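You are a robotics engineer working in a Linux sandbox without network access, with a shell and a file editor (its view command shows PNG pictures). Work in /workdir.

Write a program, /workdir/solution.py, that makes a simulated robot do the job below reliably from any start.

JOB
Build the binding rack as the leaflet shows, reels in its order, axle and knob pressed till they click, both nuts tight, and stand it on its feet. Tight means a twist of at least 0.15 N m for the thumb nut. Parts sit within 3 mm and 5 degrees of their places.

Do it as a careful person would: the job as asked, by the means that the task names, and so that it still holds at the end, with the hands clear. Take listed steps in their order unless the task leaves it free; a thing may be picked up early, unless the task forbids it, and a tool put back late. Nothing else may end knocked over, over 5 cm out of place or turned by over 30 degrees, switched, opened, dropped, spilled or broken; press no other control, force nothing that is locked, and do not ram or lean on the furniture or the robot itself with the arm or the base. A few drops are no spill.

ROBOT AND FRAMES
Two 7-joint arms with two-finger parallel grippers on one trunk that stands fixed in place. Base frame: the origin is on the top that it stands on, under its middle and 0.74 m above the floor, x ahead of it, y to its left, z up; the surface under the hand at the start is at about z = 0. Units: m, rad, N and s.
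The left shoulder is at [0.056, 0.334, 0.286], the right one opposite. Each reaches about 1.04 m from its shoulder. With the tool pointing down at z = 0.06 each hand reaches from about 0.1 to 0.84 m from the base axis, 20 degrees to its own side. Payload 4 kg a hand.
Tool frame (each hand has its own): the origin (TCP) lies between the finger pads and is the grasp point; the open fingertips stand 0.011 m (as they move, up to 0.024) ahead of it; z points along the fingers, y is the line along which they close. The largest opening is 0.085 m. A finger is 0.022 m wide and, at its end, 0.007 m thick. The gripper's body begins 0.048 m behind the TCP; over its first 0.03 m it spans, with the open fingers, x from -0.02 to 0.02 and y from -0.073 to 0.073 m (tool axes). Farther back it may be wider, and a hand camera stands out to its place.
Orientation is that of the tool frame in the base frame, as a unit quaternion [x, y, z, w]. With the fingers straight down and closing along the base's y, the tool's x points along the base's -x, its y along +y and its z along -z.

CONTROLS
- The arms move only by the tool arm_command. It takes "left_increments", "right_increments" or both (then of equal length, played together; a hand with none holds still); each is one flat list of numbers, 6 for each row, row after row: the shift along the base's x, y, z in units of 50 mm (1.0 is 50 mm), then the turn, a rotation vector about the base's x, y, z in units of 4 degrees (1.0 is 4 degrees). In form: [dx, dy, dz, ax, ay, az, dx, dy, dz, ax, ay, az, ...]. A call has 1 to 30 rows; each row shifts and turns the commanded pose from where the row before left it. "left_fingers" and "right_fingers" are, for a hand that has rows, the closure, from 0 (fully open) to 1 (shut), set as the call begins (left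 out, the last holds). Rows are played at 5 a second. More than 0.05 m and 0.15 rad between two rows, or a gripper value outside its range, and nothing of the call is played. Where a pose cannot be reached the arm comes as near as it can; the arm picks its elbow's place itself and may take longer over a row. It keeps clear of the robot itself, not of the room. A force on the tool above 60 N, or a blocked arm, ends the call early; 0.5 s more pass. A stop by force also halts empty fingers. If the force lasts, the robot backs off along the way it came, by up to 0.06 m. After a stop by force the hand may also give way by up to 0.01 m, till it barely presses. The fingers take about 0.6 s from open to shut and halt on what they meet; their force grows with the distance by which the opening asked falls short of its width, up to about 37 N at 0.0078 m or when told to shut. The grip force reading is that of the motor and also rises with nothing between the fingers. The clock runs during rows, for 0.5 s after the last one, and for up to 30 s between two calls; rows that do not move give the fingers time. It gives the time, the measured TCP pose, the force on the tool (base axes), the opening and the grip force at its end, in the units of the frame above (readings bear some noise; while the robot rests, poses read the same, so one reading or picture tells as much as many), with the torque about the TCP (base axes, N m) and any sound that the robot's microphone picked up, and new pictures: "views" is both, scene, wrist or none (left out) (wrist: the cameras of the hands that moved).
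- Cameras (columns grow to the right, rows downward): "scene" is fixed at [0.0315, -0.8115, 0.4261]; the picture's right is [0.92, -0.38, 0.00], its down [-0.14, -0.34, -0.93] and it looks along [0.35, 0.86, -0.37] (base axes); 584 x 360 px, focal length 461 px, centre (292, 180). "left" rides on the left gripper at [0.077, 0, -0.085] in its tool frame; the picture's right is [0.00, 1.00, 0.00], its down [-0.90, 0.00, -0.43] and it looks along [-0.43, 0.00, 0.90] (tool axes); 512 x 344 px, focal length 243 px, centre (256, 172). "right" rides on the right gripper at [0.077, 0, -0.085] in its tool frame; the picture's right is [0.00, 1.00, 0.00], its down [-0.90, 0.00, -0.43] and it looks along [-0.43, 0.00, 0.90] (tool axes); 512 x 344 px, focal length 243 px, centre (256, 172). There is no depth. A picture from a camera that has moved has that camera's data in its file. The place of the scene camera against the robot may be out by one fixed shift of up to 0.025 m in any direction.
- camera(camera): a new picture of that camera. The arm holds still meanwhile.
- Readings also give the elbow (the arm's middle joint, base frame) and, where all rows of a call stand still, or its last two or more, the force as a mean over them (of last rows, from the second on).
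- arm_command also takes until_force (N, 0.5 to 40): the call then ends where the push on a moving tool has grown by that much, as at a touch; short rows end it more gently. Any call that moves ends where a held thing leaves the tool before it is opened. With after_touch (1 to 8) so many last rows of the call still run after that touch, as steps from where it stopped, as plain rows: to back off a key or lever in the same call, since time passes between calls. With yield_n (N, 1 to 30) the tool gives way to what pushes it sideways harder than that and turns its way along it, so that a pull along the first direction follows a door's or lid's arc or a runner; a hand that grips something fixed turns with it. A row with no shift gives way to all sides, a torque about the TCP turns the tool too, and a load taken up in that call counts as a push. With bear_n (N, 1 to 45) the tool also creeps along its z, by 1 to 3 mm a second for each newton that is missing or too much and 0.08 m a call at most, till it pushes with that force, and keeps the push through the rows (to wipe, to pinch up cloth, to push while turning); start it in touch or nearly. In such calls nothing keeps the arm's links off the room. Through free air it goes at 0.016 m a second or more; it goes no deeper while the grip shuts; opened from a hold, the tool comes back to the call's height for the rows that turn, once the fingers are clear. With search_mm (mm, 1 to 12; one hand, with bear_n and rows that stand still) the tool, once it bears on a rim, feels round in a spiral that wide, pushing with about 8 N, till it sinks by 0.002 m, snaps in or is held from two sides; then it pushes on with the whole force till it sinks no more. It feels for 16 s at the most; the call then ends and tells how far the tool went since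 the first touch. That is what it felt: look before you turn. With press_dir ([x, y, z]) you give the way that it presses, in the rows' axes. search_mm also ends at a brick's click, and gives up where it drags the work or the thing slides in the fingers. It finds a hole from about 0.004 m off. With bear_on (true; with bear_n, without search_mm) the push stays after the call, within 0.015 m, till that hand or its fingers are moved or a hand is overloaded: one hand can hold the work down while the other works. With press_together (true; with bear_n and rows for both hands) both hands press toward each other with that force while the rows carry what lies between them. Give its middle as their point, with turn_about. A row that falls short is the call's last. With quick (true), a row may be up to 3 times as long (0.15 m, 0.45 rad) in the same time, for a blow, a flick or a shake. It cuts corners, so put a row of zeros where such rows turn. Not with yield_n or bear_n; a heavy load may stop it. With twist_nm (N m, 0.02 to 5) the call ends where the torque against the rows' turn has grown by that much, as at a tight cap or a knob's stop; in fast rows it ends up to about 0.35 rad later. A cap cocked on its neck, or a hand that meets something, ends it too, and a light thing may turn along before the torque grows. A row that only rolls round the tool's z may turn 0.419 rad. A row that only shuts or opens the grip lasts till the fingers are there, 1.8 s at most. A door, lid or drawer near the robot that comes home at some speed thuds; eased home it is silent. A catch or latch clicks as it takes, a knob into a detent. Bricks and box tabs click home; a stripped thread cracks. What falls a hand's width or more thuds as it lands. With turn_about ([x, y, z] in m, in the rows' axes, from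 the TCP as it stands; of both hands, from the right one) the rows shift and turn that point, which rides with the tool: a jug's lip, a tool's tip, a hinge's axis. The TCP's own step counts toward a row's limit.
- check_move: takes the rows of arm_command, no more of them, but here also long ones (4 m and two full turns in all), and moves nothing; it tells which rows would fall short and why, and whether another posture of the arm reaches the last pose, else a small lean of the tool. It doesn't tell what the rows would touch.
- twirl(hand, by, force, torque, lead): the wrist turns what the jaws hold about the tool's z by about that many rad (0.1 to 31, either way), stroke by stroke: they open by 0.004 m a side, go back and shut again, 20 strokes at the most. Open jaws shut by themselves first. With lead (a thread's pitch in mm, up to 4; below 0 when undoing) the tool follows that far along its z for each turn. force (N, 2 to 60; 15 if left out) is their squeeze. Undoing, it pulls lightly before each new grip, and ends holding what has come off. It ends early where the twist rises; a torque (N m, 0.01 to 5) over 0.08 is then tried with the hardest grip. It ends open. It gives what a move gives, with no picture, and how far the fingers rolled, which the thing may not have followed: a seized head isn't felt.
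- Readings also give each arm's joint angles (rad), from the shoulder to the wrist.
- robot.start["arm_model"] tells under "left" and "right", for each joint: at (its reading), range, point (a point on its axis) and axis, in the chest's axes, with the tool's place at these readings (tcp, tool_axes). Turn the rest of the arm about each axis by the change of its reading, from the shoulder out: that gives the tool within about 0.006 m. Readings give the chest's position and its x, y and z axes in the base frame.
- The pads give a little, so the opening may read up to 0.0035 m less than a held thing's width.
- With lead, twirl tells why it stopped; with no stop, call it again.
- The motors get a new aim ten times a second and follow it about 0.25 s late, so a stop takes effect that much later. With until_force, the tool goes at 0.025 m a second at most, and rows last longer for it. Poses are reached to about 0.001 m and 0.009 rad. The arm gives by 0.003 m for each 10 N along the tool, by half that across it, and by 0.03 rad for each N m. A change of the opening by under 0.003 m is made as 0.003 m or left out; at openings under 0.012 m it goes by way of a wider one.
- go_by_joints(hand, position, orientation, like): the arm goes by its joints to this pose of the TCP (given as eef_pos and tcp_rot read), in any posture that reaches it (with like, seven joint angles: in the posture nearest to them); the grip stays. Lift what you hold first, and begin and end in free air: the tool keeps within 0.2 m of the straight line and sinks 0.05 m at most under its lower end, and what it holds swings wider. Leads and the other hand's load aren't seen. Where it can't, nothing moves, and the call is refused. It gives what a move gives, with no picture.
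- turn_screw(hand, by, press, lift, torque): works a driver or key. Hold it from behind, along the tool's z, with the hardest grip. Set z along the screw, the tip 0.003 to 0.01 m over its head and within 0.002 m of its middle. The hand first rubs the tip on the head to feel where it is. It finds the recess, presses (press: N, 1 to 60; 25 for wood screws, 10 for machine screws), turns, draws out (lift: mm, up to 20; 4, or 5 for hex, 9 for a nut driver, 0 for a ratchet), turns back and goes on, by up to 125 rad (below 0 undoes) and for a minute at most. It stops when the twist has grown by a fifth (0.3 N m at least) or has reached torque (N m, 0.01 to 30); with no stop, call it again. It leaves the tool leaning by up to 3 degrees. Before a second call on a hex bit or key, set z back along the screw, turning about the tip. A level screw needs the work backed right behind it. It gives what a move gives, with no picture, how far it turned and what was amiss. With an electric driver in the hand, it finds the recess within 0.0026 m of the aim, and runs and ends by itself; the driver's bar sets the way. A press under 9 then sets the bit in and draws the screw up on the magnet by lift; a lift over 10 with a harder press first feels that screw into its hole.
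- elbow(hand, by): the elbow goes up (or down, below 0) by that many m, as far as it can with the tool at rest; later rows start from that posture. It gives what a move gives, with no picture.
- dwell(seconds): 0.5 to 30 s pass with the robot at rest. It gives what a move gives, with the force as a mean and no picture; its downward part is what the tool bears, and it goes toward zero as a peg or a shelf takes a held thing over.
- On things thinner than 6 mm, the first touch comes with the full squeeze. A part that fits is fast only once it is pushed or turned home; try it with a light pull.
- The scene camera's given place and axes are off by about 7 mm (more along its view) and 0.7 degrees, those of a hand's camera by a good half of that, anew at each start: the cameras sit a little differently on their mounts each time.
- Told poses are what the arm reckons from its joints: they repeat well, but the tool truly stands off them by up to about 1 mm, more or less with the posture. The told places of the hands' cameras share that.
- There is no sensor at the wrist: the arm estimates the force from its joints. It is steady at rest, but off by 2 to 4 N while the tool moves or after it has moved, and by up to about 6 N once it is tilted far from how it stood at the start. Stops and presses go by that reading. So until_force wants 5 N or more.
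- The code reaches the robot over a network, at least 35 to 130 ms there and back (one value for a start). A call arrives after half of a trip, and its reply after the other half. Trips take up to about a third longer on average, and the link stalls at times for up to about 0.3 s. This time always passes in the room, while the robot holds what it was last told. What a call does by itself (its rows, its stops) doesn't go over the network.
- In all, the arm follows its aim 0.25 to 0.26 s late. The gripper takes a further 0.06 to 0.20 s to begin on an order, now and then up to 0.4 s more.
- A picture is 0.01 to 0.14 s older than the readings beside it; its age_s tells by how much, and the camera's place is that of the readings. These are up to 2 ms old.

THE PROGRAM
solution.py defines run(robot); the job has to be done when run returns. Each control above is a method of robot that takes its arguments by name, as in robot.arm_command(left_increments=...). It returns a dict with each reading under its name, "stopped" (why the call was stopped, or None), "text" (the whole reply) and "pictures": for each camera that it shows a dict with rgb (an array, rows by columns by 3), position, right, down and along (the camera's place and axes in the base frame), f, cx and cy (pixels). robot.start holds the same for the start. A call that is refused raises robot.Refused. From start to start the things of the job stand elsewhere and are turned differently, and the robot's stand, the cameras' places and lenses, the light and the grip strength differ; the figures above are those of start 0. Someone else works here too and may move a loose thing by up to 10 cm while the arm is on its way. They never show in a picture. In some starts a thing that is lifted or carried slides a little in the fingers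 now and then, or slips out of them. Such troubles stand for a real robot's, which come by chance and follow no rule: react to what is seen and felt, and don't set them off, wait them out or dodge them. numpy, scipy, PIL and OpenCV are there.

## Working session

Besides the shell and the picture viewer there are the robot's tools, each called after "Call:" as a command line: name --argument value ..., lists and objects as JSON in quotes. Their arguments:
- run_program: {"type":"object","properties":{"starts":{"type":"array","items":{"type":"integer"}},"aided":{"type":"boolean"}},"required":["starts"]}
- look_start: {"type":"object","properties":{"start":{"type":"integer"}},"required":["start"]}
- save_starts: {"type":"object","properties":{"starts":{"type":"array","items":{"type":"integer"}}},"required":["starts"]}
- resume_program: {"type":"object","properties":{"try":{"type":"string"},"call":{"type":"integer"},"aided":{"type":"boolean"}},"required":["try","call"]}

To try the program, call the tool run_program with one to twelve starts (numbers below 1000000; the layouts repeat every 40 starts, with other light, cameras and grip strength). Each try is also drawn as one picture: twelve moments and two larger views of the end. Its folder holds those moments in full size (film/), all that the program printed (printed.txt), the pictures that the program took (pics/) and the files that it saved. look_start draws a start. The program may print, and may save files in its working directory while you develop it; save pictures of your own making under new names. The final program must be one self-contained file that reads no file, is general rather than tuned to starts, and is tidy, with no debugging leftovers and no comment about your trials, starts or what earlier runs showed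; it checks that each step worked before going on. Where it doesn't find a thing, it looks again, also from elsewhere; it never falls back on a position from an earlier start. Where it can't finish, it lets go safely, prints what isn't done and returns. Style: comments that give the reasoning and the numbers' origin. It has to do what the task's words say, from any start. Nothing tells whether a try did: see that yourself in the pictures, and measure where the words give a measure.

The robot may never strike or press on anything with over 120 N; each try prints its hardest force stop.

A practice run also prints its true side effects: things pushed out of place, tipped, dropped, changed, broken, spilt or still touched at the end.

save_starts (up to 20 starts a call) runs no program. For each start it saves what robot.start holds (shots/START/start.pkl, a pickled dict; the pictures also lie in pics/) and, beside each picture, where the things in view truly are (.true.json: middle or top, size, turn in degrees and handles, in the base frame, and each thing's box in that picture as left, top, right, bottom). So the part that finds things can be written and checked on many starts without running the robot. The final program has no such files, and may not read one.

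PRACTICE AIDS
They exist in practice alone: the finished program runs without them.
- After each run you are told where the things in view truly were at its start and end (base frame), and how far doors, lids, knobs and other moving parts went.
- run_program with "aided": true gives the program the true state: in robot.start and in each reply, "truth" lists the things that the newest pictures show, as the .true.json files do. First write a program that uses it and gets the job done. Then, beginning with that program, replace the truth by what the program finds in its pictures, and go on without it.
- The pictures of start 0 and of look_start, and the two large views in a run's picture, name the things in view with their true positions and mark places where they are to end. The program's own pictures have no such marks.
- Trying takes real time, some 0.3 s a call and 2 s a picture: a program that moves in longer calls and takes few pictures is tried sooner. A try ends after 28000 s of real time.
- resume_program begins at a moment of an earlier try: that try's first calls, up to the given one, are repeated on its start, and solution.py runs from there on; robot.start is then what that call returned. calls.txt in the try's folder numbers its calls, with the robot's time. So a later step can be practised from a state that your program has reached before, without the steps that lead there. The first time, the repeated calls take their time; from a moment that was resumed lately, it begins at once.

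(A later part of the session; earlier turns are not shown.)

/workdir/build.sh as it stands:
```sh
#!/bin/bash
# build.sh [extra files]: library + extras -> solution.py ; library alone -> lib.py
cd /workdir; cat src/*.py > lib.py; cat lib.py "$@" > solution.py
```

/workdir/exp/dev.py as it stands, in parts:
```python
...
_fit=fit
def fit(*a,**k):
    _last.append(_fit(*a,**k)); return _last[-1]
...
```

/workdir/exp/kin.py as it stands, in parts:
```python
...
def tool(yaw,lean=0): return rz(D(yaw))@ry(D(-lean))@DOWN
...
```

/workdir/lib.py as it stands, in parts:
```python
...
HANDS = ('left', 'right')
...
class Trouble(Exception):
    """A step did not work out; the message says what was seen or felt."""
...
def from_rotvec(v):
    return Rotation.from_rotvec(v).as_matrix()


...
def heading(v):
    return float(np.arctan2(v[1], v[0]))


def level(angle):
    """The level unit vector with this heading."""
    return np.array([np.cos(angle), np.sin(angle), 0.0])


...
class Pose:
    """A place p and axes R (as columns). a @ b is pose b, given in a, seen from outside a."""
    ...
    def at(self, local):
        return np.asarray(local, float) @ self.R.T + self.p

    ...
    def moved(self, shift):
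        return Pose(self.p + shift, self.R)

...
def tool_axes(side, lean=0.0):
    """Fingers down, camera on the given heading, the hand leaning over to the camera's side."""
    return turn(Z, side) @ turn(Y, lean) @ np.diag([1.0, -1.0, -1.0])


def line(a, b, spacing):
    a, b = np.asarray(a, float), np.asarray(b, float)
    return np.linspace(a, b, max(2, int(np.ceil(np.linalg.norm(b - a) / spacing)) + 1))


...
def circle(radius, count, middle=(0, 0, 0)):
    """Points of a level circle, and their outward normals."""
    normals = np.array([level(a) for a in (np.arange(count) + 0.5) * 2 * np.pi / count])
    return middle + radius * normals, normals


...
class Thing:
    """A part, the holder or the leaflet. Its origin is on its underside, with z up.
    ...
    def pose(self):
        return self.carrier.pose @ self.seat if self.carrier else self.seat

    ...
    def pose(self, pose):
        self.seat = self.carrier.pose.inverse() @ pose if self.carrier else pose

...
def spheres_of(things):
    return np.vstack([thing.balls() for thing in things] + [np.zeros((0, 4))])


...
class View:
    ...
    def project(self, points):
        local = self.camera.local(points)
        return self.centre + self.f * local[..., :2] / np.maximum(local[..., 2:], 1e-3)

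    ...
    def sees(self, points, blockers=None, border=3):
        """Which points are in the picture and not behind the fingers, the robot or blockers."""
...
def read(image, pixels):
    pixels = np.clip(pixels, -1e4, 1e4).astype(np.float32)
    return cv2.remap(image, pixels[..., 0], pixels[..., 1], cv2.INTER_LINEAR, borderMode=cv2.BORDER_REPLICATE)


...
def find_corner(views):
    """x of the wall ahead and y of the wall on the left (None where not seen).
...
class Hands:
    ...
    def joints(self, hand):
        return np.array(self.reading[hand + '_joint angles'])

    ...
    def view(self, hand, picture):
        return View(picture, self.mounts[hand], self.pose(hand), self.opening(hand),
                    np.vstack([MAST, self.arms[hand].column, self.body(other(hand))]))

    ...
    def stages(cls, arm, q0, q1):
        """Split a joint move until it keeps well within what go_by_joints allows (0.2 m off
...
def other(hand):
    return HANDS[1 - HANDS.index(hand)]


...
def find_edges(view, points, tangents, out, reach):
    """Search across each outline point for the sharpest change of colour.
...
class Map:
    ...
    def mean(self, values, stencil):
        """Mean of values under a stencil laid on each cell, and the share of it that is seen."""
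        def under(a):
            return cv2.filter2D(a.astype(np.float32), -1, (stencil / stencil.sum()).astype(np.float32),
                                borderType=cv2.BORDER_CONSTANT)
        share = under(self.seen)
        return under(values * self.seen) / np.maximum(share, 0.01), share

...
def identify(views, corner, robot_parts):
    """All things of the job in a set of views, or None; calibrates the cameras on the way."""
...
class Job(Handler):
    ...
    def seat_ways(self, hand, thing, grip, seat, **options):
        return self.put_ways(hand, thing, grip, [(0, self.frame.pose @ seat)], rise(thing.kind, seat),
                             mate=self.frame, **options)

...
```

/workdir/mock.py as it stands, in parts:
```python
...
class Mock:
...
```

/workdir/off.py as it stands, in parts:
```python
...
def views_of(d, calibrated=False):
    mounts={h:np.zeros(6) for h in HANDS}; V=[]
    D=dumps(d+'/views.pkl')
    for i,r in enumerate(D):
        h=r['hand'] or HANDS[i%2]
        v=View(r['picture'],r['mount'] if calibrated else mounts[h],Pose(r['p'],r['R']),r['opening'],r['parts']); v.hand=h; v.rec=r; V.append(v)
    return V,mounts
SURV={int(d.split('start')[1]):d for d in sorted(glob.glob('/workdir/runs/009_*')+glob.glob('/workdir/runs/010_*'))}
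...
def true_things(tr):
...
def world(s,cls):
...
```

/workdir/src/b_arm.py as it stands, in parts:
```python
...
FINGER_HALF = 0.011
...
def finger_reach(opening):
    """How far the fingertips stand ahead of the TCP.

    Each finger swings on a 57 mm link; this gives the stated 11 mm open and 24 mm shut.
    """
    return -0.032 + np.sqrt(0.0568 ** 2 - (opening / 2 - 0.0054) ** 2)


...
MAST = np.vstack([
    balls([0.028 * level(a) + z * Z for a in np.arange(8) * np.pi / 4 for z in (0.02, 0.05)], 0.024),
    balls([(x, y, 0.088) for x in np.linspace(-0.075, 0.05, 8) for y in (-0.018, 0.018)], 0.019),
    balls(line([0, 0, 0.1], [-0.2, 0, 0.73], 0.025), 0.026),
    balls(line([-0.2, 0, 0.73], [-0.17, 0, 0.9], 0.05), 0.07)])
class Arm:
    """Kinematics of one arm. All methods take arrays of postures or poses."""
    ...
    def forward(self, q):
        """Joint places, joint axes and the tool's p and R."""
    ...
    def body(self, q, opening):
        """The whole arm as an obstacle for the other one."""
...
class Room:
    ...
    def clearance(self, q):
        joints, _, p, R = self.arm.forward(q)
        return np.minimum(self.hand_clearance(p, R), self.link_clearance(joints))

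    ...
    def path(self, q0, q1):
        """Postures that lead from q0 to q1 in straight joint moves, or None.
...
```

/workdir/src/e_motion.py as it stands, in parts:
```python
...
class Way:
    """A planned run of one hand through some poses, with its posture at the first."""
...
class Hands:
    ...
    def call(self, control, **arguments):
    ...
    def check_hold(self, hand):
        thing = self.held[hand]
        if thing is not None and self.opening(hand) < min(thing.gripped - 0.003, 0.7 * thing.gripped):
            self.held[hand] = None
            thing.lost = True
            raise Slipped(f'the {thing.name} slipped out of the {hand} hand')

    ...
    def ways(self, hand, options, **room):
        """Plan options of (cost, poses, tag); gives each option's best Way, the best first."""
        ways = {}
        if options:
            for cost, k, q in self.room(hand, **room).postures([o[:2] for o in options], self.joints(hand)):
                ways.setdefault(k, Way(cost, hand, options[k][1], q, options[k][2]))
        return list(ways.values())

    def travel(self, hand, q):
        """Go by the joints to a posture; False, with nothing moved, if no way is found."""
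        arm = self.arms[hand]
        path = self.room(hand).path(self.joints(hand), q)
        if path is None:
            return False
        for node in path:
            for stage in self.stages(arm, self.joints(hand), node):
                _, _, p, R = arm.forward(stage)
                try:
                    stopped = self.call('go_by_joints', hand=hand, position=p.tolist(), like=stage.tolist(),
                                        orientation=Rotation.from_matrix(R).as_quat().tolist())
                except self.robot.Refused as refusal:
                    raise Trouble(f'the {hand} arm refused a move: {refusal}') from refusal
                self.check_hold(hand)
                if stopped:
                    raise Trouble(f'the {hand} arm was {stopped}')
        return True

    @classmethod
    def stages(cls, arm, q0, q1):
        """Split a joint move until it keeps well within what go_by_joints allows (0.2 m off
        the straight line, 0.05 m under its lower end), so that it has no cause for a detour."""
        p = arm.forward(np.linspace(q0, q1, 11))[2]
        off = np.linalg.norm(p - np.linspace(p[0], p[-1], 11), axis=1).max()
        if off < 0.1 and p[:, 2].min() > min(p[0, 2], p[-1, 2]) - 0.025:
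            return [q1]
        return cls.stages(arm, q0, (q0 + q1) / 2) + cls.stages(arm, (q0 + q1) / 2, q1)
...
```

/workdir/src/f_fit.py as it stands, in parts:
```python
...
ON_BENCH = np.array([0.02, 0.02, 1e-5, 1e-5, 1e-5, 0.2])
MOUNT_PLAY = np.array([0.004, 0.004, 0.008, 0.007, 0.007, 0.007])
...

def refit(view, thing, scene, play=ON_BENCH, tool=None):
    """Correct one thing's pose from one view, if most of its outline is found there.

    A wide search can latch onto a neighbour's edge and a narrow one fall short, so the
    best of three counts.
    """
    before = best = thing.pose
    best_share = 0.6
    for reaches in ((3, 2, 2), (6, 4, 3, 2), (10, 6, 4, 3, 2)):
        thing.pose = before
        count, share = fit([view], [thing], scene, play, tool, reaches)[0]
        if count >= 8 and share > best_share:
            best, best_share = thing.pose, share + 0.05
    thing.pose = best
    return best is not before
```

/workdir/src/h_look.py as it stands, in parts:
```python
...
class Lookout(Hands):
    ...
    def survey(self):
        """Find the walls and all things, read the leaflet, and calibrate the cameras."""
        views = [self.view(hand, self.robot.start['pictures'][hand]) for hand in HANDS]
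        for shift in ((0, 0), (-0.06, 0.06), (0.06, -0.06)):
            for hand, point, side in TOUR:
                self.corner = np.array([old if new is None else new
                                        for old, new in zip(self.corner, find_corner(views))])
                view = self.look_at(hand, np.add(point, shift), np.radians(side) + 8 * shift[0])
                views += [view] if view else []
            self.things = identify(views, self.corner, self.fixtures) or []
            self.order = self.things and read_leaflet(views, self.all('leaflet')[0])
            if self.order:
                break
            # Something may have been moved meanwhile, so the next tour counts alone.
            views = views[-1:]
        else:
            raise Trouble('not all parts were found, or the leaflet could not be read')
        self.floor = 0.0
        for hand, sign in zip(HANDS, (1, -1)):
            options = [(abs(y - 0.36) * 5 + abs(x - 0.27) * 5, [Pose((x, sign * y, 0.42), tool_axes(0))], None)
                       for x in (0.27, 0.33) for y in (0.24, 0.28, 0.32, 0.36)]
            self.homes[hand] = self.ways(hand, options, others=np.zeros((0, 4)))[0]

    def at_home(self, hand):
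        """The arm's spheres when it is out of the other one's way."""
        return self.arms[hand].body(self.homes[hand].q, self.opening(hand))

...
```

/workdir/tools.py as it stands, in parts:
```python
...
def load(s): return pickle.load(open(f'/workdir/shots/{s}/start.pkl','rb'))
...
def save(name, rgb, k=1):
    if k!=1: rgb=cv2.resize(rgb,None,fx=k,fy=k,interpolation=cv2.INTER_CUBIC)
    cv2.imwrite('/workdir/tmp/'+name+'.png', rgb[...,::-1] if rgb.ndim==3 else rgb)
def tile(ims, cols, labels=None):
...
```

View /workdir/tmp/a.png

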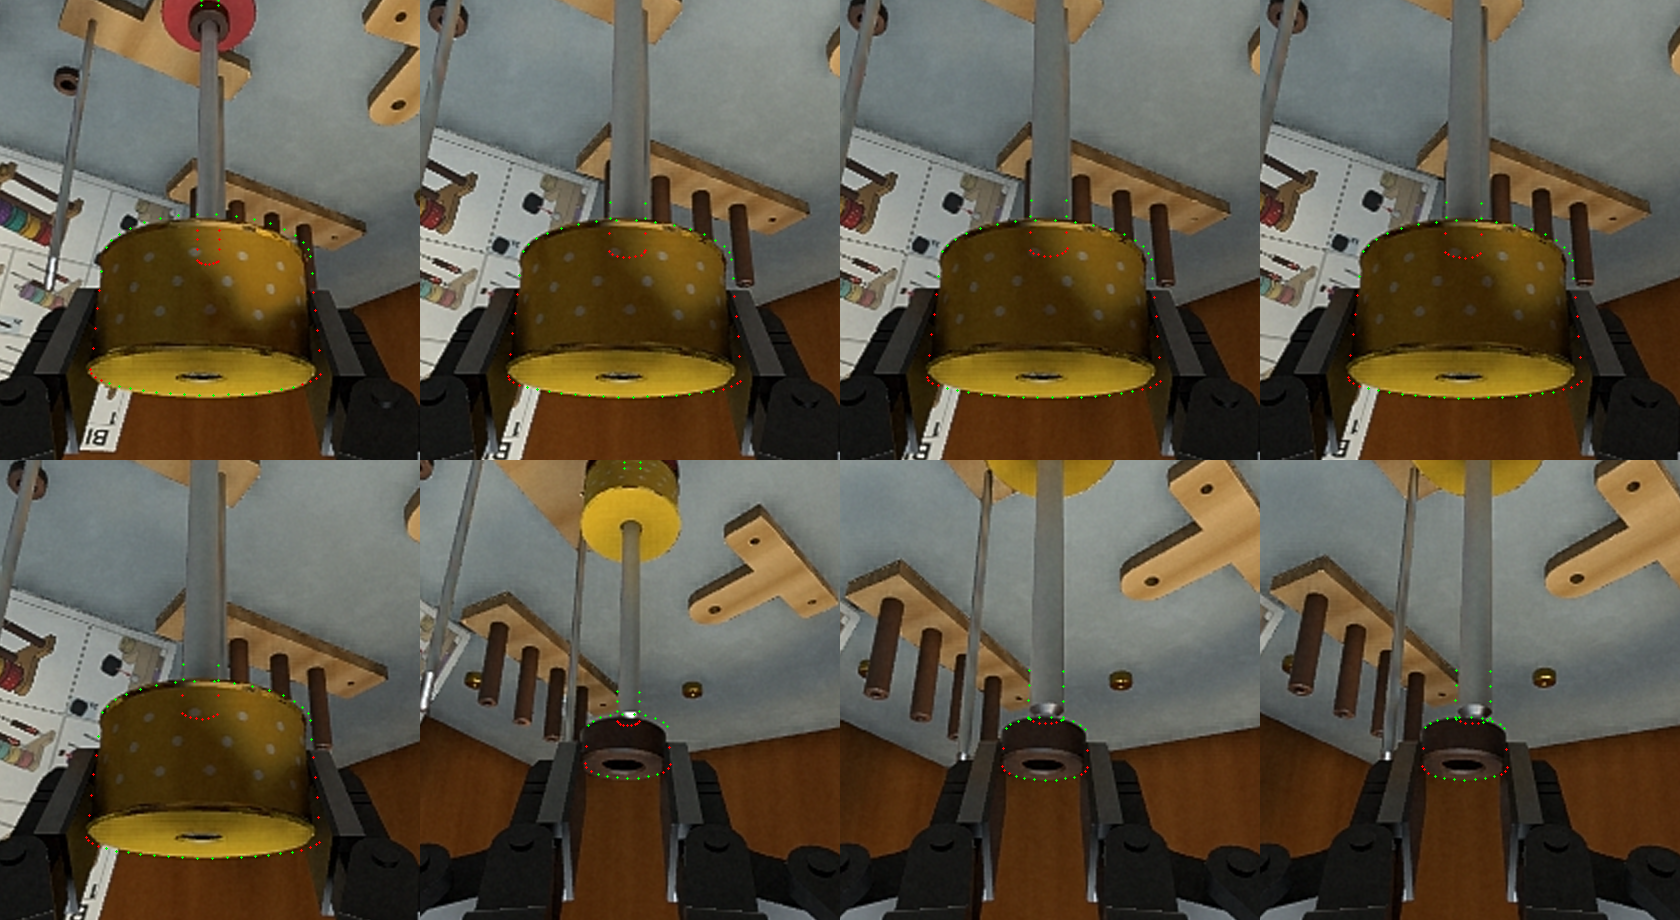

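```bash
cd /workdir && grep -B8 REFUSED runs/016_start0/dev.txt | cut -c1-150; cat > tmp/a1.py <<'E'
from off import *
for run in ('015_start0','016_start0'):
  V,m=views_of('runs/'+run,True)
  for v in [v for v in V if v.rec['stack'][2]=='lower']:
    T=[Thing(k,Pose(p,R)) for k,n,p,R,l in v.rec['things']]
    ax=[t for t in T if t.kind=='axle'][0]; held=max([t for t in T if t.kind in('reel','spacer')],key=lambda t:t.pose.p[2])
    if held.pose.p[2]<0.2: continue
    tr=v.rec['truth']
    def near(t,name):
        c=[x for x in tr if x['name']==name]
        return min(c,key=lambda x:np.linalg.norm(x['centre']-t.middle)) if c else None
    a=near(ax,'reel axle'); h=near(held,'binding reel' if held.kind=='reel' else 'spacer ring')
    print(v.rec['n'],held.kind,'side %.0f'%np.degrees(heading(v.tool.R[:,0])),'est rel',((held.pose.p-ax.pose.p)*1000)[:2].round(1),'held e-t',((held.middle-h['centre'])*1000).round(1),'axle e-t',((ax.middle-a['centre'])*1000).round(1),a['tilt'], 'true rel',((np.array(h['centre'])-a['centre'])*1000)[:2].round(0))
print(a)
E
./py tmp/a1.py
```

```text
    measure v329 spacer True 25/0.96 25/0.96 25/0.96 moved [-0.4  0.4 -0. ] turn [ 0. -0. -0.] est-true [-0.1  0.   0. ] tilt 0
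  330 t490 arm_c l 4  [ 0.4329 -0.4132  0.0398] F [ 1.2  0.7 -1.3] w 0.0373  
  331 t491 arm_c l 5 {'until_force': 10.0} [ 0.4331 -0.4131  0.0283] F [ 0.4  0.6 -1.2] w 0.0373  
  332 t492 arm_c l 3  [ 0.4333 -0.4131  0.0281] F [ 0.5  0.3 -1.6] w 0.0373  
  334 t494 arm_c l 1 {'left_fingers': 1.0} [ 0.4328 -0.4125  0.028 ] F [ 0.5  0.8 -1.8] w 0.0237  
  335 t496 arm_c l 6  [ 0.4337 -0.4131  0.0725] F [ 0.   1.1 -1.8] w 0.0237  
  336 t498 arm_c l 7  [ 0.4407 -0.383   0.1575] F [ 0.6  0.2 -1.4] w 0.0237  
## ckpt 336 lower
337 REFUSED go_by_joints it found no way there; nothing moved
85 spacer side -118 est rel [-34.3 -65.1] held e-t [-0.3  0.7 -0.1] axle e-t [ 1.1 -0.3  0.5] 0 true rel [-33. -66.]
90 spacer side -118 est rel [-0.5 -0.3] held e-t [0.5 0.5 0.8] axle e-t [ 1.1 -0.2  0.5] 0 true rel [ 0. -1.]
120 reel side -118 est rel [-34.4 -64.9] held e-t [-0.4  0.5  0.5] axle e-t [1.1 0.4 0.5] 0 true rel [-33. -65.]
127 reel side -118 est rel [-0.3  0.4] held e-t [0.7 2.  0.8] axle e-t [1.  0.5 0.5] 0 true rel [ 0. -1.]
155 spacer side -147 est rel [-61.8 -39.9] held e-t [0.4 1.5 0. ] axle e-t [0.2 0.3 0.5] 0 true rel [-62. -41.]
162 spacer side -147 est rel [0.2 0.5] held e-t [0.8 1.3 0.1] axle e-t [0.5 0.8 0.5] 0 true rel [0. 0.]
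190 reel side -148 est rel [-62.7 -39.8] held e-t [0.3 1.  0.2] axle e-t [0.9 0.8 0.5] 0 true rel [-62. -40.]
195 reel side -147 est rel [0.6 0.1] held e-t [-0.6 -0.4  1.1] axle e-t [0.8 0.6 0.5] 0 true rel [2. 1.]
206 reel side -147 est rel [2.2 0.6] held e-t [-1.   0.1  1.9] axle e-t [0.8 0.6 0.5] 0 true rel [4. 1.]
216 reel side -147 est rel [0.8 1.7] held e-t [-0.5  0.3  1.6] axle e-t [0.8 0.6 0.5] 0 true rel [2. 2.]
222 reel side -147 est rel [-1.1  1.2] held e-t [-1.2 -0.2  1.2] axle e-t [0.8 0.6 0.5] 0 true rel [1. 2.]
254 spacer side -118 est rel [-35.4 -65.8] held e-t [-0.8  0.1  0. ] axle e-t [1.5 0.9 0.5] 0 true rel [-33. -65.]
261 spacer side -118 est rel [0.1 0.4] held e-t [ 0.2 -0.1  1.1] axle e-t [1.1 0.5 0.5] 0 true rel [1. 1.]
267 spacer side -117 est rel [ 2.  -0.4] held e-t [0.  0.  0.9] axle e-t [ 1.1 -0.5  0.5] 0 true rel [ 3. -1.]
273 spacer side -118 est rel [0.8 2.4] held e-t [-0.1 -0.2  1. ] axle e-t [ 1.1 -0.5  0.5] 0 true rel [2. 2.]
281 spacer side -118 est rel [-0.8  1.3] held e-t [ 0.3 -0.2  0.6] axle e-t [ 1.1 -2.5  0.5] 0 true rel [ 0. -1.]
308 reel side -119 est rel [-35.6 -64.4] held e-t [0.7 0.3 0.7] axle e-t [1.2 0.7 0.5] 0 true rel [-35. -64.]
313 reel side -119 est rel [-0.2 -0.4] held e-t [1.  1.3 0.3] axle e-t [1.2 0.6 0.5] 0 true rel [ 0. -1.]
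{'name': 'reel axle', 'centre': [0.26, 0.067, 0.108], 'size': [0.018, 0.018, 0.213], 'yaw': -149.0, 'tilt': 0, 'foot_top_z': [0.002, 0.215]}
```

```bash
cd /workdir && cat > tmp/a1.py <<'E'
from off import *
ims=[]
for s,i in ((0,3),(0,7),(9,2),(12,6)):
    V,m=views_of(SURV[s])
    v=V[i]; print(v.hand,v.opening,v.f)
    im=cv2.resize(v.rgb,None,fx=5,fy=5,interpolation=cv2.INTER_CUBIC)
    im=(255*(im/255.)**0.6).astype(np.uint8)
    for sg in (-1,1):
      for x in (-0.011,0.011):
        for y in (0.0425,0.0495):
            for z in (0.011,-0.027):
                u=(v.project(v.tool.at((x,sg*y,z)))+0.5)*5
                cv2.circle(im,tuple(u.astype(int).tolist()),3,(0,255,0),-1)
    ims.append(im[1120:,350:2200])
save('a',tile(ims[:3],1),0.8)
E
./py tmp/a1.py
```

```text
right 0.0851 243.2
left 0.0851 243.2
right 0.0853 243.2
left 0.0852 243.2
```

View /workdir/tmp/a.png

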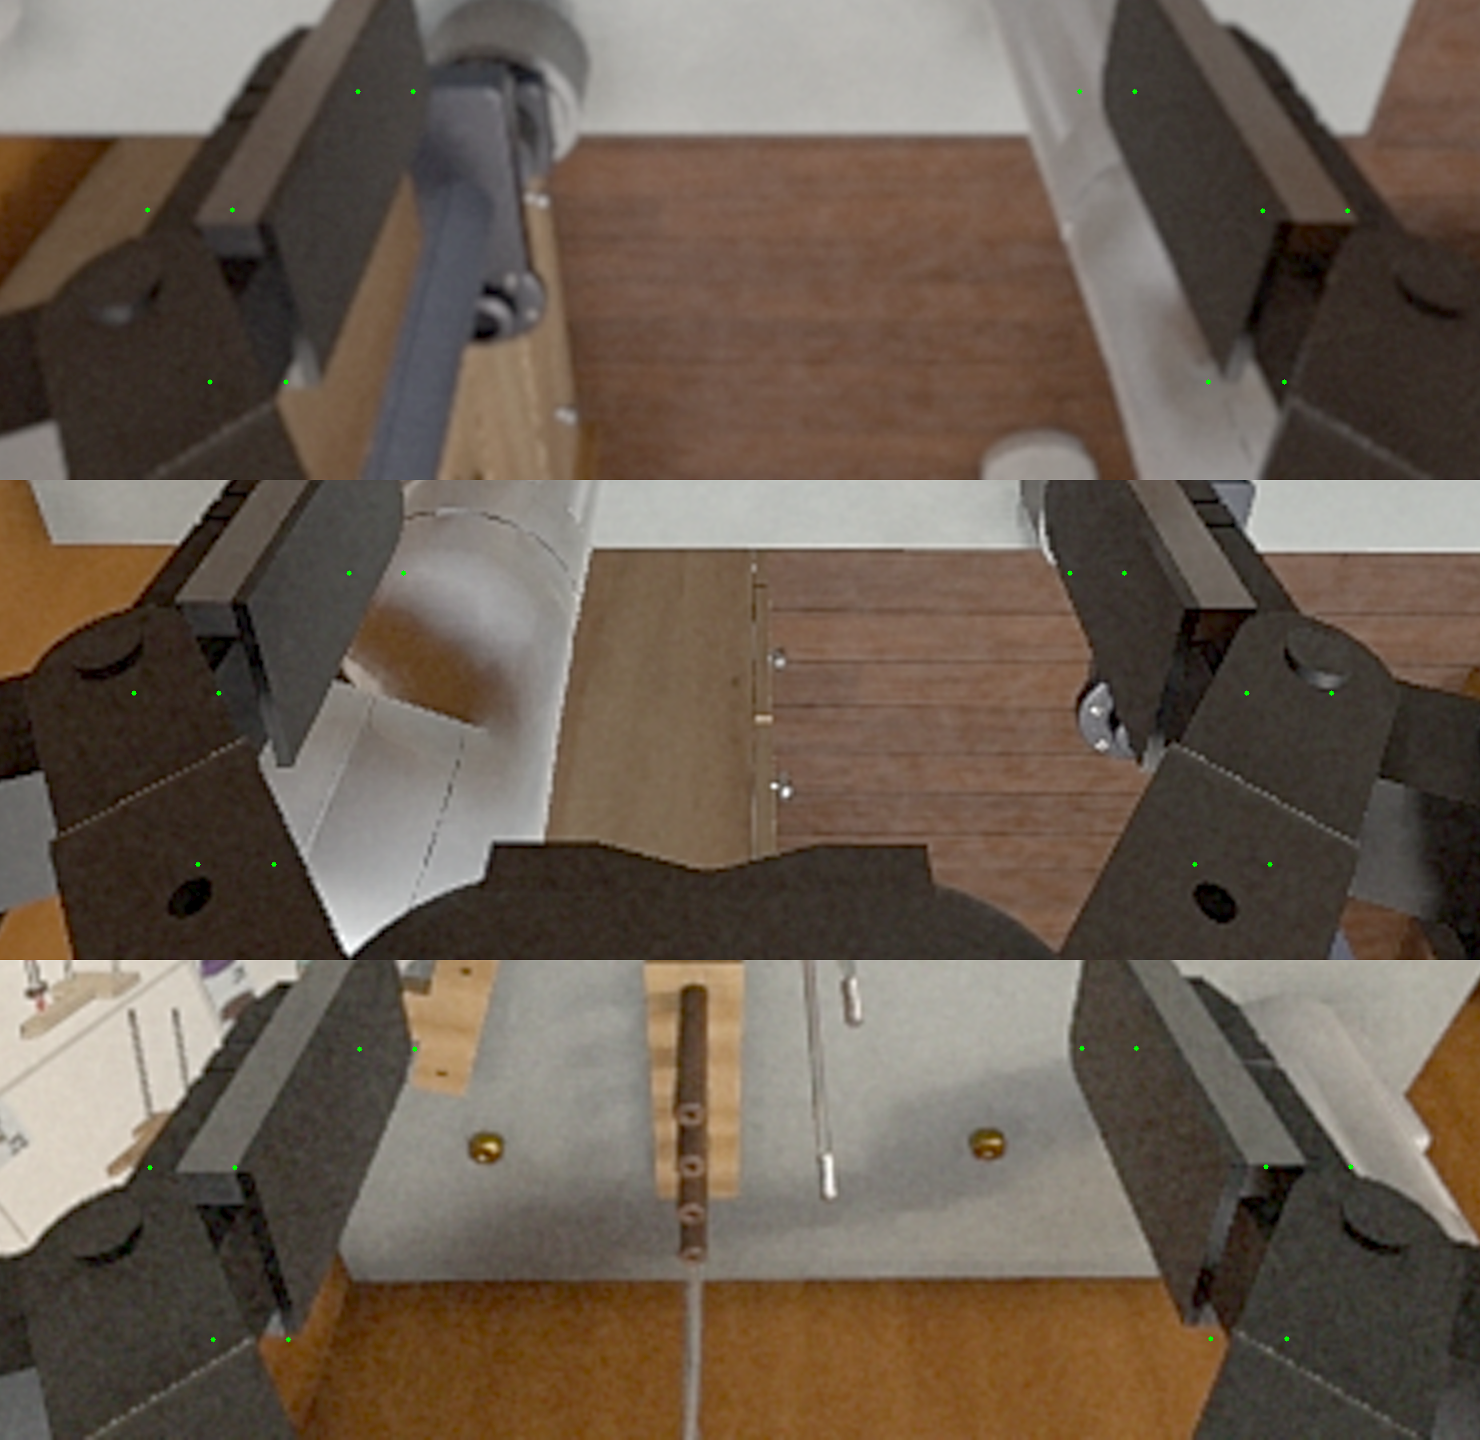

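```bash
cd /workdir && cat > tmp/a2.py <<'E'
from off import *
out={}
for s,d in SURV.items():
    V,m=views_of(d)
    c=np.array(pickle.load(open('/workdir/tmp/worlds.pkl','rb'))[s][0])
    st=load(s); fx=np.vstack([MAST]+[Arm(st,h).column for h in HANDS])
    T=identify(V,c,fx)
    out[s]={h:m[h].copy() for h in HANDS}
    for h in HANDS:
        res=[]
        for kind in (0,1):
          for sg in (-1,1):
            mm=[]
            for v in V:
                if v.hand!=h: continue
                g=v.opening/2*sg
                if kind==0: P=line((-0.011,g,0.006),(-0.011,g,-0.015),0.003); t=Z; o=-X
                else: P=line((-0.007,g,0.011),(0.007,g,0.011),0.002); t=X; o=Z
                miss,con,gain=find_edges(v,v.tool.at(P),np.tile(v.tool.R@t,(len(P),1)),np.tile(v.tool.R@o,(len(P),1)),6)
                mm+=list((miss/(gain@(v.tool.R@o)))[con>20]*1000)
            res.append(np.median(mm) if mm else np.nan)
        print(s,h,(m[h]*1000).round(1),np.round(res,1))
        out[s][h+'r']=res
print(np.nanmedian([out[s][h+'r'] for s in out for h in HANDS],0),np.nanstd([out[s][h+'r'] for s in out for h in HANDS],0))
E
./py tmp/a2.py
```

```text
0 left [ 0.1  4.9 -7.8  5.2  5.  -5.5] [-1.9  1.5 -2.6  1.1]
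0 right [-2.1 -2.7 -2.6 -3.5 -2.   4. ] [-1.5 -0.5 -2.3 -1.1]
10 left [ 0.2  2.2 -2.5  4.3 -3.5 -2.2] [-1.  -0.3 -0.6 -0. ]
10 right [ 0.3 -1.4 -7.6  1.1  6.5 -0.6] [ 0.1  0.3 -0.1 -0.2]
1 left [-2.2 -0.5 -0.4  2.   5.8 -6.3] [ 0.3 -1.   0.9 -0.4]
1 right [-2.1 -0.6 -0.6 -0.4 -2.2  1. ] [-1.1 -0.1 -1.   0.1]
12 left [-1.1 -1.   1.5 -0.6 -1.6  3.8] [-0.7 -1.7 -0.3 -1.3]
12 right [ 1.1 -2.1 -5.6  3.7 -7.2  0.5] [-0.1 -2.2 -0.2 -2.4]
13 left [ 1.4 -0.7 -9.7  6.2  1.6  3.9] [0.9 1.6 0.4 1.3]
13 right [-1.7 -2.  -1.6 -3.7 -3.2 -0. ] [-1.3  0.2 -0.5  0.6]
14 left [ 2.7 -2.9  0.7  1.9 -1.2 -0.9] [-0.5  1.2 -1.7 -0. ]
14 right [ 0.2 -3.4  3.  -0.3  0.5  2.4] [ 0.2 -0.8 -0.4 -1.3]
17 left [-1.4  2.3  7.1  4.3 -0.4  6.1] [ 0.4  0.4 -0.4 -0.1]
17 right [ -4.3  -2.8 -13.2  -0.4   5.8   0.4] [ 0.4 -0.1  0.8  0.2]
2 left [1.1 1.9 5.1 0.2 4.5 2.7] [ 1.7 -1.4  1.5 -1.4]
2 right [ 2.   0.3 -0.6  5.4 -4.1 -7.7] [-0.5  0.   0.9  1.5]
22 left [ 1.4  1.7  2.   4.  10.9  0.9] [ 0.3 -1.4 -0.  -2.2]
22 right [ -1.7  -1.9 -11.2  -2.9  -1.5   4.1] [-0.6 -0.7 -1.  -0.8]
3 left [ 5.1  5.8  3.4  1.1 -1.4  3.5] [ 0.2  1.9 -1.5 -0. ]
3 right [ 1.6  1.1 -3.3 11.6  0.  -3.1] [-0.8 -0.4 -0.3 -0.2]
4 left [ 1.2  0.5 -8.   1.2 -3.4  0.6] [ 0.3 -0.1 -1.1 -1.5]
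4 right [-1.   0.2  7.5  9.4 -1.1  0.5] [ 0.9 -2.1  1.1 -1.8]
6 left [-0.3  3.6 -1.2 -3.  -2.   0.9] [ 0.4 -2.  -0.1 -2.3]
6 right [-3.  -8.4 -3.6  4.8 -1.4 -3.6] [-0.2 -1.8  0.1 -1.1]
7 left [-1.2 -0.1 -8.4 -3.7 -7.5 -8.1] [-3.2 -4.6 -1.5 -2.8]
7 right [ 2.8 -3.4  6.6 -2.3 -3.6  0.7] [ 0.8 -2.   0.5 -2.2]
9 left [ 4.9  1.3  1.  -7.8  0.4 -6. ] [ 1.2 -2.   1.1 -1.9]
9 right [-1.4 -2.1 -3.6  3.2 12.3  0.2] [-1.4  0.9 -0.7  1.7]
[ 0.0354 -0.4846 -0.2951 -0.622 ] [1.0234 1.4132 1.0219 1.2259]
```

```bash
cd /workdir && python - <<'E'
s=open('src/f_fit.py').read()
a=s.index("def fit("); b=s.index("def refit(")
s=s[:a]+'''def pad_outline(view):
    """The far edges and the tips of the finger pads, in the form of Thing.outline."""
    tip, half = finger_reach(view.opening) - 0.0004, FINGER_HALF - 0.0002
    edges = [(line((-half, y, tip - 0.005), (-half, y, tip - 0.026), 0.003), Z, -X) for y in (-1, 1)]
    edges += [(line((-0.007, y, tip), (0.007, y, tip), 0.002), X, Z) for y in (-1, 1)]
    points, tangents, out = (np.vstack([np.broadcast_to(edge[k], edge[0].shape) for edge in edges])
                             for k in range(3))
    return view.tool.at(points * (1, view.opening / 2, 1)), tangents @ view.tool.R.T, out @ view.tool.R.T


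def fit(views, things, scene, play=ON_BENCH, tool=None, reaches=(8, 5, 3, 2, 2), calibrate=False):
    """Move things till their outlines lie on the edges in the views.

    scene is all that may hide them. play says how freely each thing moves along and about
    the base's axes, or those of the tool that holds it. With calibrate, the cameras' mounts
    are fitted too: far things tell their turn, and the hand's own pads their shift. Gives
    for each thing the number of outline points in view, and the share that lie on an edge.
    """
    axes = tool.R if tool else np.eye(3)
    pivots = [tool.p if tool else thing.middle for thing in things]
    hiding = [spheres_of(t for t in scene if t not in (thing, thing.carrier) and not t.lost) for thing in things]
    mounts = list({id(view.mount): view.mount for view in views}.values()) if calibrate else []
    # Blur makes outlines look a little wide or narrow: a seventh unknown for each thing.
    spread = np.concatenate([np.append(play, 0.5)] * len(things) + [MOUNT_PLAY] * len(mounts))
    total = np.concatenate([np.zeros(7 * len(things))] + mounts)

    def equations(view, k, reach):
        """Gains, misses, weights and owners for thing k in one view; k = -1 is the pads."""
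        camera = view.camera
        edges = pad_outline(view) if k < 0 else things[k].outline(camera.p)
        seen = slice(None) if k < 0 else view.sees(edges[0], hiding[k], border=reach + 2)
        points, tangents, out = (a[seen] for a in edges)
        if len(points) < 4:
            return None
        miss, contrast, gain = find_edges(view, points, tangents, out, reach * (2 if k < 0 else 1))
        J = np.zeros((len(points), len(total)))
        if k >= 0:
            J[:, 7 * k:7 * k + 7] = np.hstack(
                [gain @ axes, np.cross(points - pivots[k], gain) @ axes, np.ones((len(points), 1))])
            miss = miss - total[7 * k + 6]
        for m, mount in enumerate(mounts):
            if mount is view.mount:
                J[:, 7 * len(things) + 6 * m:][:, :6] = -np.hstack(
                    [gain @ camera.R, np.cross(points - camera.p, gain) @ camera.R])
        return J, miss, np.clip((contrast - 3) / 12, 0, 1), np.full(len(points), k)

    for reach in reaches:
        parts = list(filter(None, (equations(view, k, reach) for view in views
                                   for k in range(-calibrate, len(things)))))
        if not parts:
            return [(0, 0.0)] * len(things)
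        J, miss, weight, owner = map(np.concatenate, zip(*parts))
        step = np.zeros(len(total))
        for scale in np.geomspace(reach, 0.2 * reach, 6):
            robust = weight / (1 + ((miss - J @ step) / scale) ** 2)
            step = np.linalg.solve(J.T @ (robust[:, None] * J) + np.diag(spread ** -2),
                                   J.T @ (robust * miss) - total / spread ** 2)
        total += step
        for k, (thing, pivot) in enumerate(zip(things, pivots)):
            shift, spin = axes @ step[7 * k:7 * k + 3], from_rotvec(axes @ step[7 * k + 3:7 * k + 6])
            thing.pose = Pose(pivot + shift, spin) @ thing.pose.moved(-pivot)
            pivots[k] = pivot + shift
        for m, mount in enumerate(mounts):
            mount += step[7 * len(things) + 6 * m:][:6]
    on_edge = (np.abs(miss - J @ step) < 0.8) & (weight > 0.25)
    return [((owner == k).sum(), on_edge[owner == k].sum() / max((owner == k).sum(), 1))
            for k in range(len(things))]


'''+s[b:]
open('src/f_fit.py','w').write(s)
E
./build.sh exp/dev.py; cat tmp/t5.py | head -30
```

```text
from off import *
W={}
for s in SURV:
    V,M=views_of(SURV[s]); c=np.array(find_corner(V)); t0=time.process_time()
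    st=pickle.load(open(SURV[s]+'/start.pkl','rb')); RP=np.vstack([MAST]+[Arm(st,h).column for h in HANDS])
    T=identify(V,c,RP)
    if T is None: print(s,'FAIL'); continue
    tr=true_things(V[-1].rec['truth'])
    err=[min(np.linalg.norm((t.pose.p-a.pose.p)[:2]) for t in T if t.kind==a.kind)*1000 for a in tr]
    print(s,''.join(t.kind[0] for t in T),np.round(err,1),'%.2f'%min(support(V,t,T) for t in T if t.kind in SMALL_PARTS),'%.1fs'%(time.process_time()-t0))
    W[s]=(c,[(t.kind,t.colour,t.pose.p,t.pose.R) for t in T])
pickle.dump(W,open('tmp/worlds.pkl','wb'))
```

```bash
cd /workdir && cat > tmp/a3.py <<'E'
from off import *
import lib
R={}
orig=lib.pad_outline
for mode in ('off','on'):
  lib.pad_outline=orig if mode=='on' else (lambda v:[np.zeros((0,3))]*3)
  E=[];RES=[]
  for s in SURV:
    V,M=views_of(SURV[s]); c=np.array(find_corner(V))
    st=pickle.load(open(SURV[s]+'/start.pkl','rb')); RP=np.vstack([MAST]+[Arm(st,h).column for h in HANDS])
    T=identify(V,c,RP)
    if T is None: print(s,'FAIL'); continue
    tr=true_things(V[-1].rec['truth'])
    err=np.array([min(((t.pose.p-a.pose.p)[:2] for t in T if t.kind==a.kind),key=np.linalg.norm)*1000 for a in tr if a.kind in('reel','spacer','frame','cheek')])
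    # single view scatter
    sc=[]
    for v in V:
        for t in T:
            if t.kind in('reel','frame'):
                p=t.pose; n,sh=fit([v],[t],T,reaches=(3,2,2))[0]
                if n>30 and sh>0.8: sc.append(np.linalg.norm(t.pose.p-p.p)*1000)
                t.pose=p
    pr=[]
    for h in HANDS:
        mm=[np.where(con>20,miss,np.nan) for v in V if v.hand==h for miss,con,g in [find_edges(v,*orig(v),6)]]
        mm=np.array(mm); pr+=[np.nanmedian(mm[:,a:b]) for a,b in ((0,8),(8,16),(16,24),(24,32))]
    RES.append(pr); E.append([np.sqrt((err**2).sum(1).mean()),np.mean(sc)])
    if mode=='on': print(s,np.round(E[-1],2),np.round(pr,1),[(M[h]*1000).round(1).tolist() for h in HANDS])
  print(mode,np.mean(E,0),np.max(E,0),np.nanmean(RES,0))
E
./py tmp/a3.py
```

```text
off [0.9195 0.4029] [1.8373 0.715 ] [ 0.1779 -0.3586  0.1006 -0.3088 -0.1194 -0.4478  0.2416 -0.0572]
0 [1.04 0.44] [-0.1  0.1 -0.3 -0.2 -0.6 -0.1 -1.  -0.4] [[0.9, 5.0, -7.6, 5.4, 3.6, -6.4], [-2.0, -2.5, -2.0, -2.7, -2.1, 4.0]]
10 [0.92 0.51] [-0.2  0.  -0.1  0.   0.1  0.2  0.2  0.1] [[0.4, 2.7, -2.6, 5.1, -3.9, -2.2], [0.3, -1.6, -8.0, 0.6, 6.4, -0.6]]
1 [0.85 0.37] [-0.   0.   0.3  0.3 -0.2 -0.1 -0.2  0. ] [[-2.6, -0.1, -0.6, 2.6, 6.4, -6.0], [-1.9, -0.4, -0.6, -0.0, -2.4, 0.7]]
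12 [1.11 0.5 ] [-0.1 -0.  -0.2 -0.  -0.3 -0.3 -0.6 -0.4] [[-1.4, -0.0, 2.0, 1.8, -0.9, 4.0], [0.5, -1.5, -5.2, 4.9, -6.3, 0.9]]
13 [0.68 0.47] [ 0.3  0.2  0.4  0.4 -0.2  0.1  0.1  0. ] [[1.7, -1.9, -10.7, 3.5, 0.7, 4.3], [-1.3, -1.4, -1.9, -2.9, -3.7, -0.6]]
14 [0.61 0.4 ] [-0.   0.2 -0.1 -0.1  0.  -0.1 -0.2 -0.2] [[3.1, -3.5, 0.7, 0.8, -1.8, -1.3], [0.0, -3.4, 3.2, -0.3, 0.9, 2.5]]
17 [0.57 0.38] [ 0.3  0.2 -0.   0.3  0.1  0.1  0.5  0.4] [[-1.4, 1.9, 6.8, 3.2, -0.6, 6.4], [-4.4, -2.8, -13.7, -0.8, 5.8, 0.3]]
2 [1.09 0.4 ] [ 0.1  0.   0.3  0.3 -0.   0.1  0.9  1. ] [[0.3, 1.6, 4.7, -0.7, 5.8, 3.6], [2.1, 0.6, -1.2, 5.8, -4.3, -8.0]]
22 [0.5  0.31] [-0.2  0.  -0.1 -0.2 -0.2 -0.3 -0.2 -0.1] [[0.8, 1.8, 2.5, 4.5, 12.2, 1.3], [-1.7, -1.8, -10.9, -2.6, -1.5, 4.3]]
3 [0.54 0.44] [ 0.1  0.4 -0.  -0.1 -0.1 -0.   0.1  0. ] [[5.5, 4.6, 3.3, -1.4, -1.9, 3.1], [1.7, 1.5, -3.3, 12.4, -0.1, -3.2]]
4 [0.77 0.35] [ 0.1  0.1 -0.3 -0.3  0.1 -0.1 -0.  -0.1] [[1.1, 0.0, -7.6, 0.6, -3.1, 0.6], [-1.8, 0.8, 7.6, 10.5, 0.2, 1.1]]
6 [1.05 0.35] [-0.  -0.2 -0.2 -0.1 -0.1 -0.3 -0.1 -0.1] [[-1.0, 3.9, -0.6, -2.0, -0.8, 1.2], [-3.4, -7.7, -3.4, 6.4, -0.8, -3.3]]
7 [1.61 0.89] [-0.6 -0.5 -0.7 -0.5 -0.1  0.  -0.  -0. ] [[-1.7, 3.0, -6.5, 3.1, -6.2, -8.2], [2.0, -3.2, 6.9, -1.7, -2.5, 1.5]]
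9 [1.04 0.52] [ 0.1 -0.1  0.1  0.2  0.  -0.   0.5  0.6] [[4.0, 1.4, 0.8, -7.7, 1.9, -5.4], [-0.7, -1.9, -4.0, 3.3, 11.3, -0.1]]
on [0.8862 0.4512] [1.6107 0.892 ] [-0.0208  0.0337 -0.0665  0.0117 -0.1102 -0.055  -0.0057  0.056 ]
```

```bash
cd /workdir && cat >> off.py <<'E'
import io
class _U(pickle.Unpickler):
    def persistent_load(s,n): return getattr(lib,n)
def job_at(run,n):
    d,extra=_U(open('/workdir/runs/%s/ck_%d.pkl'%(run,n),'rb')).load()
    J=Job.__new__(Job); J.__dict__.update(d); s=int(run.split('start')[1])
    M=mock.Mock(lib,s%40); M.arms=J.arms; M.o=dict(J.reading); M.q={h:J.joints(h) for h in HANDS}; M.o['stopped']=None; M.o['text']=''; J.robot=M
    return J,extra
E
cat > tmp/a4.py <<'E'
from off import *
J,ex=job_at('016_start0',336)
hand,grip,seat=ex['a']; thing=J.held[hand]
W=J.seat_ways(hand,thing,grip,seat,hold=J.hold[hand],others=J.body(other(hand)))
arm=J.arms[hand]; q=J.joints(hand); print(q,J.joints('right'))
room=J.room(hand)
P=room.path(q,W[0].q); print(P)
for n in P:
    for st in J.stages(arm,q,n):
        print(st,arm.forward(st)[2])
        Q=np.linspace(q,st,8); print(room.clearance(Q)); print(arm.forward(Q)[2])
        B=J.body('right'); print([round((np.linalg.norm(arm.body(x,0.03)[15:,None,:3]-B[:,:3],axis=2)-B[:,3]-arm.body(x,0.03)[15:,3:]).min(),3) for x in Q])
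        q=st
E
./py tmp/a4.py
```

```text
[ 0.89   1.107  0.012  0.696 -0.639  1.014 -1.941] [-0.131 -0.239  0.009  1.7    0.005  1.682  0.138]
[array([ 1.1219,  0.5645,  0.0081,  1.1452,  0.0218,  1.5431, -0.1774]), array([1.4313, 0.5491, 0.0004, 1.4189, 0.3824, 1.7257, 0.5848])]
[ 1.1219  0.5645  0.0081  1.1452  0.0218  1.5431 -0.1774] [ 0.2858 -0.1183  0.2903]
[0.06   0.06   0.06   0.0468 0.0342 0.03   0.0386 0.0594]
[[ 0.4412 -0.3826  0.1573]
 [ 0.4069 -0.3569  0.173 ]
 [ 0.3766 -0.326   0.1892]
 [ 0.3504 -0.2904  0.2064]
 [ 0.3284 -0.2512  0.2249]
 [ 0.3105 -0.2089  0.2449]
 [ 0.2964 -0.1644  0.2667]
 [ 0.2858 -0.1183  0.2903]]
[np.float64(0.155), np.float64(0.124), np.float64(0.097), np.float64(0.072), np.float64(0.057), np.float64(0.057), np.float64(0.05), np.float64(0.051)]
[1.4313 0.5491 0.0004 1.4189 0.3824 1.7257 0.5848] [ 0.2212 -0.0063  0.28  ]
[0.0594 0.0558 0.0522 0.0474 0.0479 0.0536 0.06   0.06  ]
[[ 0.2858 -0.1183  0.2903]
 [ 0.2713 -0.1017  0.2829]
 [ 0.2587 -0.0848  0.2776]
 [ 0.2479 -0.0679  0.2743]
 [ 0.2388 -0.0514  0.2729]
 [ 0.2315 -0.0354  0.2735]
 [ 0.2257 -0.0203  0.2759]
 [ 0.2212 -0.0063  0.28  ]]
[np.float64(0.051), np.float64(0.057), np.float64(0.072), np.float64(0.074), np.float64(0.075), np.float64(0.081), np.float64(0.091), np.float64(0.092)]
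```

```bash
cd /workdir && for d in runs/010_*; do echo $d $(stat -c '%y' $d/start.pkl | cut -c12-19) $(stat -c '%y' $d/calls.txt | cut -c12-19) $(tail -1 $d/dev.txt); done; python - <<'E'
s=open('src/e_motion.py').read()
a=s.index("    def travel("); b=s.index("    @classmethod")
s=s[:a]+'''    def travel(self, hand, q):
        """Go by the joints to a posture; False if no way is found.

        The controller has its own idea of what is too near to the robot. Where it refuses a
        move, a new way is sought with a wider berth.
        """
        arm = self.arms[hand]
        for berth in (0.02, 0.05, 0.08):
            path = self.room(hand, others=self.body(other(hand)) + [0, 0, 0, berth]).path(self.joints(hand), q)
            if path is None:
                return False
            try:
                for node in path:
                    for stage in self.stages(arm, self.joints(hand), node):
                        _, _, p, R = arm.forward(stage)
                        stopped = self.call('go_by_joints', hand=hand, position=p.tolist(), like=stage.tolist(),
                                            orientation=Rotation.from_matrix(R).as_quat().tolist())
                        self.check_hold(hand)
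                        if stopped:
                            raise Trouble(f'the {hand} arm was {stopped}')
                return True
            except self.robot.Refused:
                continue
        return False

'''+s[b:]
s=s.replace('''                ways.setdefault(k, Way(cost, hand, options[k][1], q, options[k][2]))
        return list(ways.values())''','''                across = max(0, options[k][1][-1].p[1] * (-1 if hand == 'left' else 1))
                ways.setdefault(k, Way(cost + 4 * across, hand, options[k][1], q, options[k][2]))
        return sorted(ways.values(), key=lambda way: way.cost)''')
open('src/e_motion.py','w').write(s)
s=open('src/h_look.py').read()
a=s.index("        for hand, sign in zip(HANDS, (1, -1)):"); b=s.index("    def at_home")
s=s[:a]+'''        self.find_homes()

    def find_homes(self):
        """Each hand waits high up on its own side, as far out as the wall allows."""
        for hand, sign in zip(HANDS, (1, -1)):
            options = [(10 * k / 8, [Pose(self.arms[hand].shoulder * (1, 1, 0) + 0.25 * level(a) + 0.45 * Z,
                                          tool_axes(a))], None)
                       for k, a in enumerate(sign * np.radians(np.arange(45, -46, -15)))]
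            self.homes[hand] = self.ways(hand, options, others=np.zeros((0, 4)))[0]

'''+s[b:]
open('src/h_look.py','w').write(s)
s=open('off.py').read()
a=s.index("    for hand, sign in zip(HANDS, (1, -1)):"); b=s.index("    return J\n")
s=s[:a]+"    J.find_homes()\n"+s[b:]
open('off.py','w').write(s)
E
./build.sh exp/dev.py; ./py - <<'E'
from off import *
for s in SURV:
    J=world(s,Job); print(s,J.corner,[J.homes[h].poses[0].p for h in HANDS])
E
```

```text
runs/010_start1 03:54:19 00:00:00 real 46 s, cpu 2 s
runs/010_start12 03:54:07 00:00:00 real 41 s, cpu 2 s
runs/010_start13 03:53:58 00:00:00 real 42 s, cpu 2 s
runs/010_start14 03:53:58 00:00:00 real 38 s, cpu 2 s
runs/010_start17 03:53:58 00:00:00 real 40 s, cpu 2 s
runs/010_start2 03:53:58 00:00:00 real 45 s, cpu 2 s
runs/010_start22 03:54:07 00:00:00 real 41 s, cpu 2 s
runs/010_start3 03:54:08 00:00:00 real 38 s, cpu 2 s
runs/010_start4 03:54:19 00:00:00 real 38 s, cpu 2 s
runs/010_start6 03:54:19 00:00:00 real 39 s, cpu 2 s
runs/010_start7 03:54:08 00:00:00 real 45 s, cpu 2 s
runs/010_start9 03:54:19 00:00:00 real 39 s, cpu 2 s
0 [0.745 0.64 ] [array([0.2366, 0.5068, 0.45  ]), array([ 0.2369, -0.5068,  0.45  ])]
10 [0.695 0.495] [array([0.3013, 0.3946, 0.45  ]), array([ 0.2369, -0.5069,  0.45  ])]
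1 [0.645 0.745] [array([0.2367, 0.5067, 0.45  ]), array([ 0.2367, -0.5069,  0.45  ])]
12 [0.745 0.745] [array([0.2365, 0.5068, 0.45  ]), array([ 0.2368, -0.5068,  0.45  ])]
13 [0.695 0.495] [array([0.3011, 0.3946, 0.45  ]), array([ 0.2367, -0.5069,  0.45  ])]
14 [0.75 0.75] [array([0.2368, 0.507 , 0.45  ]), array([ 0.2368, -0.5066,  0.45  ])]
17 [0.745 0.445] [array([0.3099, 0.3301, 0.45  ]), array([ 0.2369, -0.5067,  0.45  ])]
2 [0.745 0.65 ] [array([0.2367, 0.5066, 0.45  ]), array([ 0.237, -0.507,  0.45 ])]
22 [0.695 0.605] [array([0.2764, 0.455 , 0.45  ]), array([ 0.2367, -0.5068,  0.45  ])]
3 [0.745 0.695] [array([0.2367, 0.5068, 0.45  ]), array([ 0.2367, -0.5068,  0.45  ])]
4 [0.75 0.69] [array([0.2367, 0.5066, 0.45  ]), array([ 0.2367, -0.507 ,  0.45  ])]
6 [0.695 0.695] [array([0.2366, 0.5067, 0.45  ]), array([ 0.2369, -0.5069,  0.45  ])]
7 [0.65  0.635] [array([0.2368, 0.5068, 0.45  ]), array([ 0.2368, -0.5068,  0.45  ])]
9 [0.74  0.645] [array([0.2369, 0.5069, 0.45  ]), array([ 0.2369, -0.5067,  0.45  ])]
```

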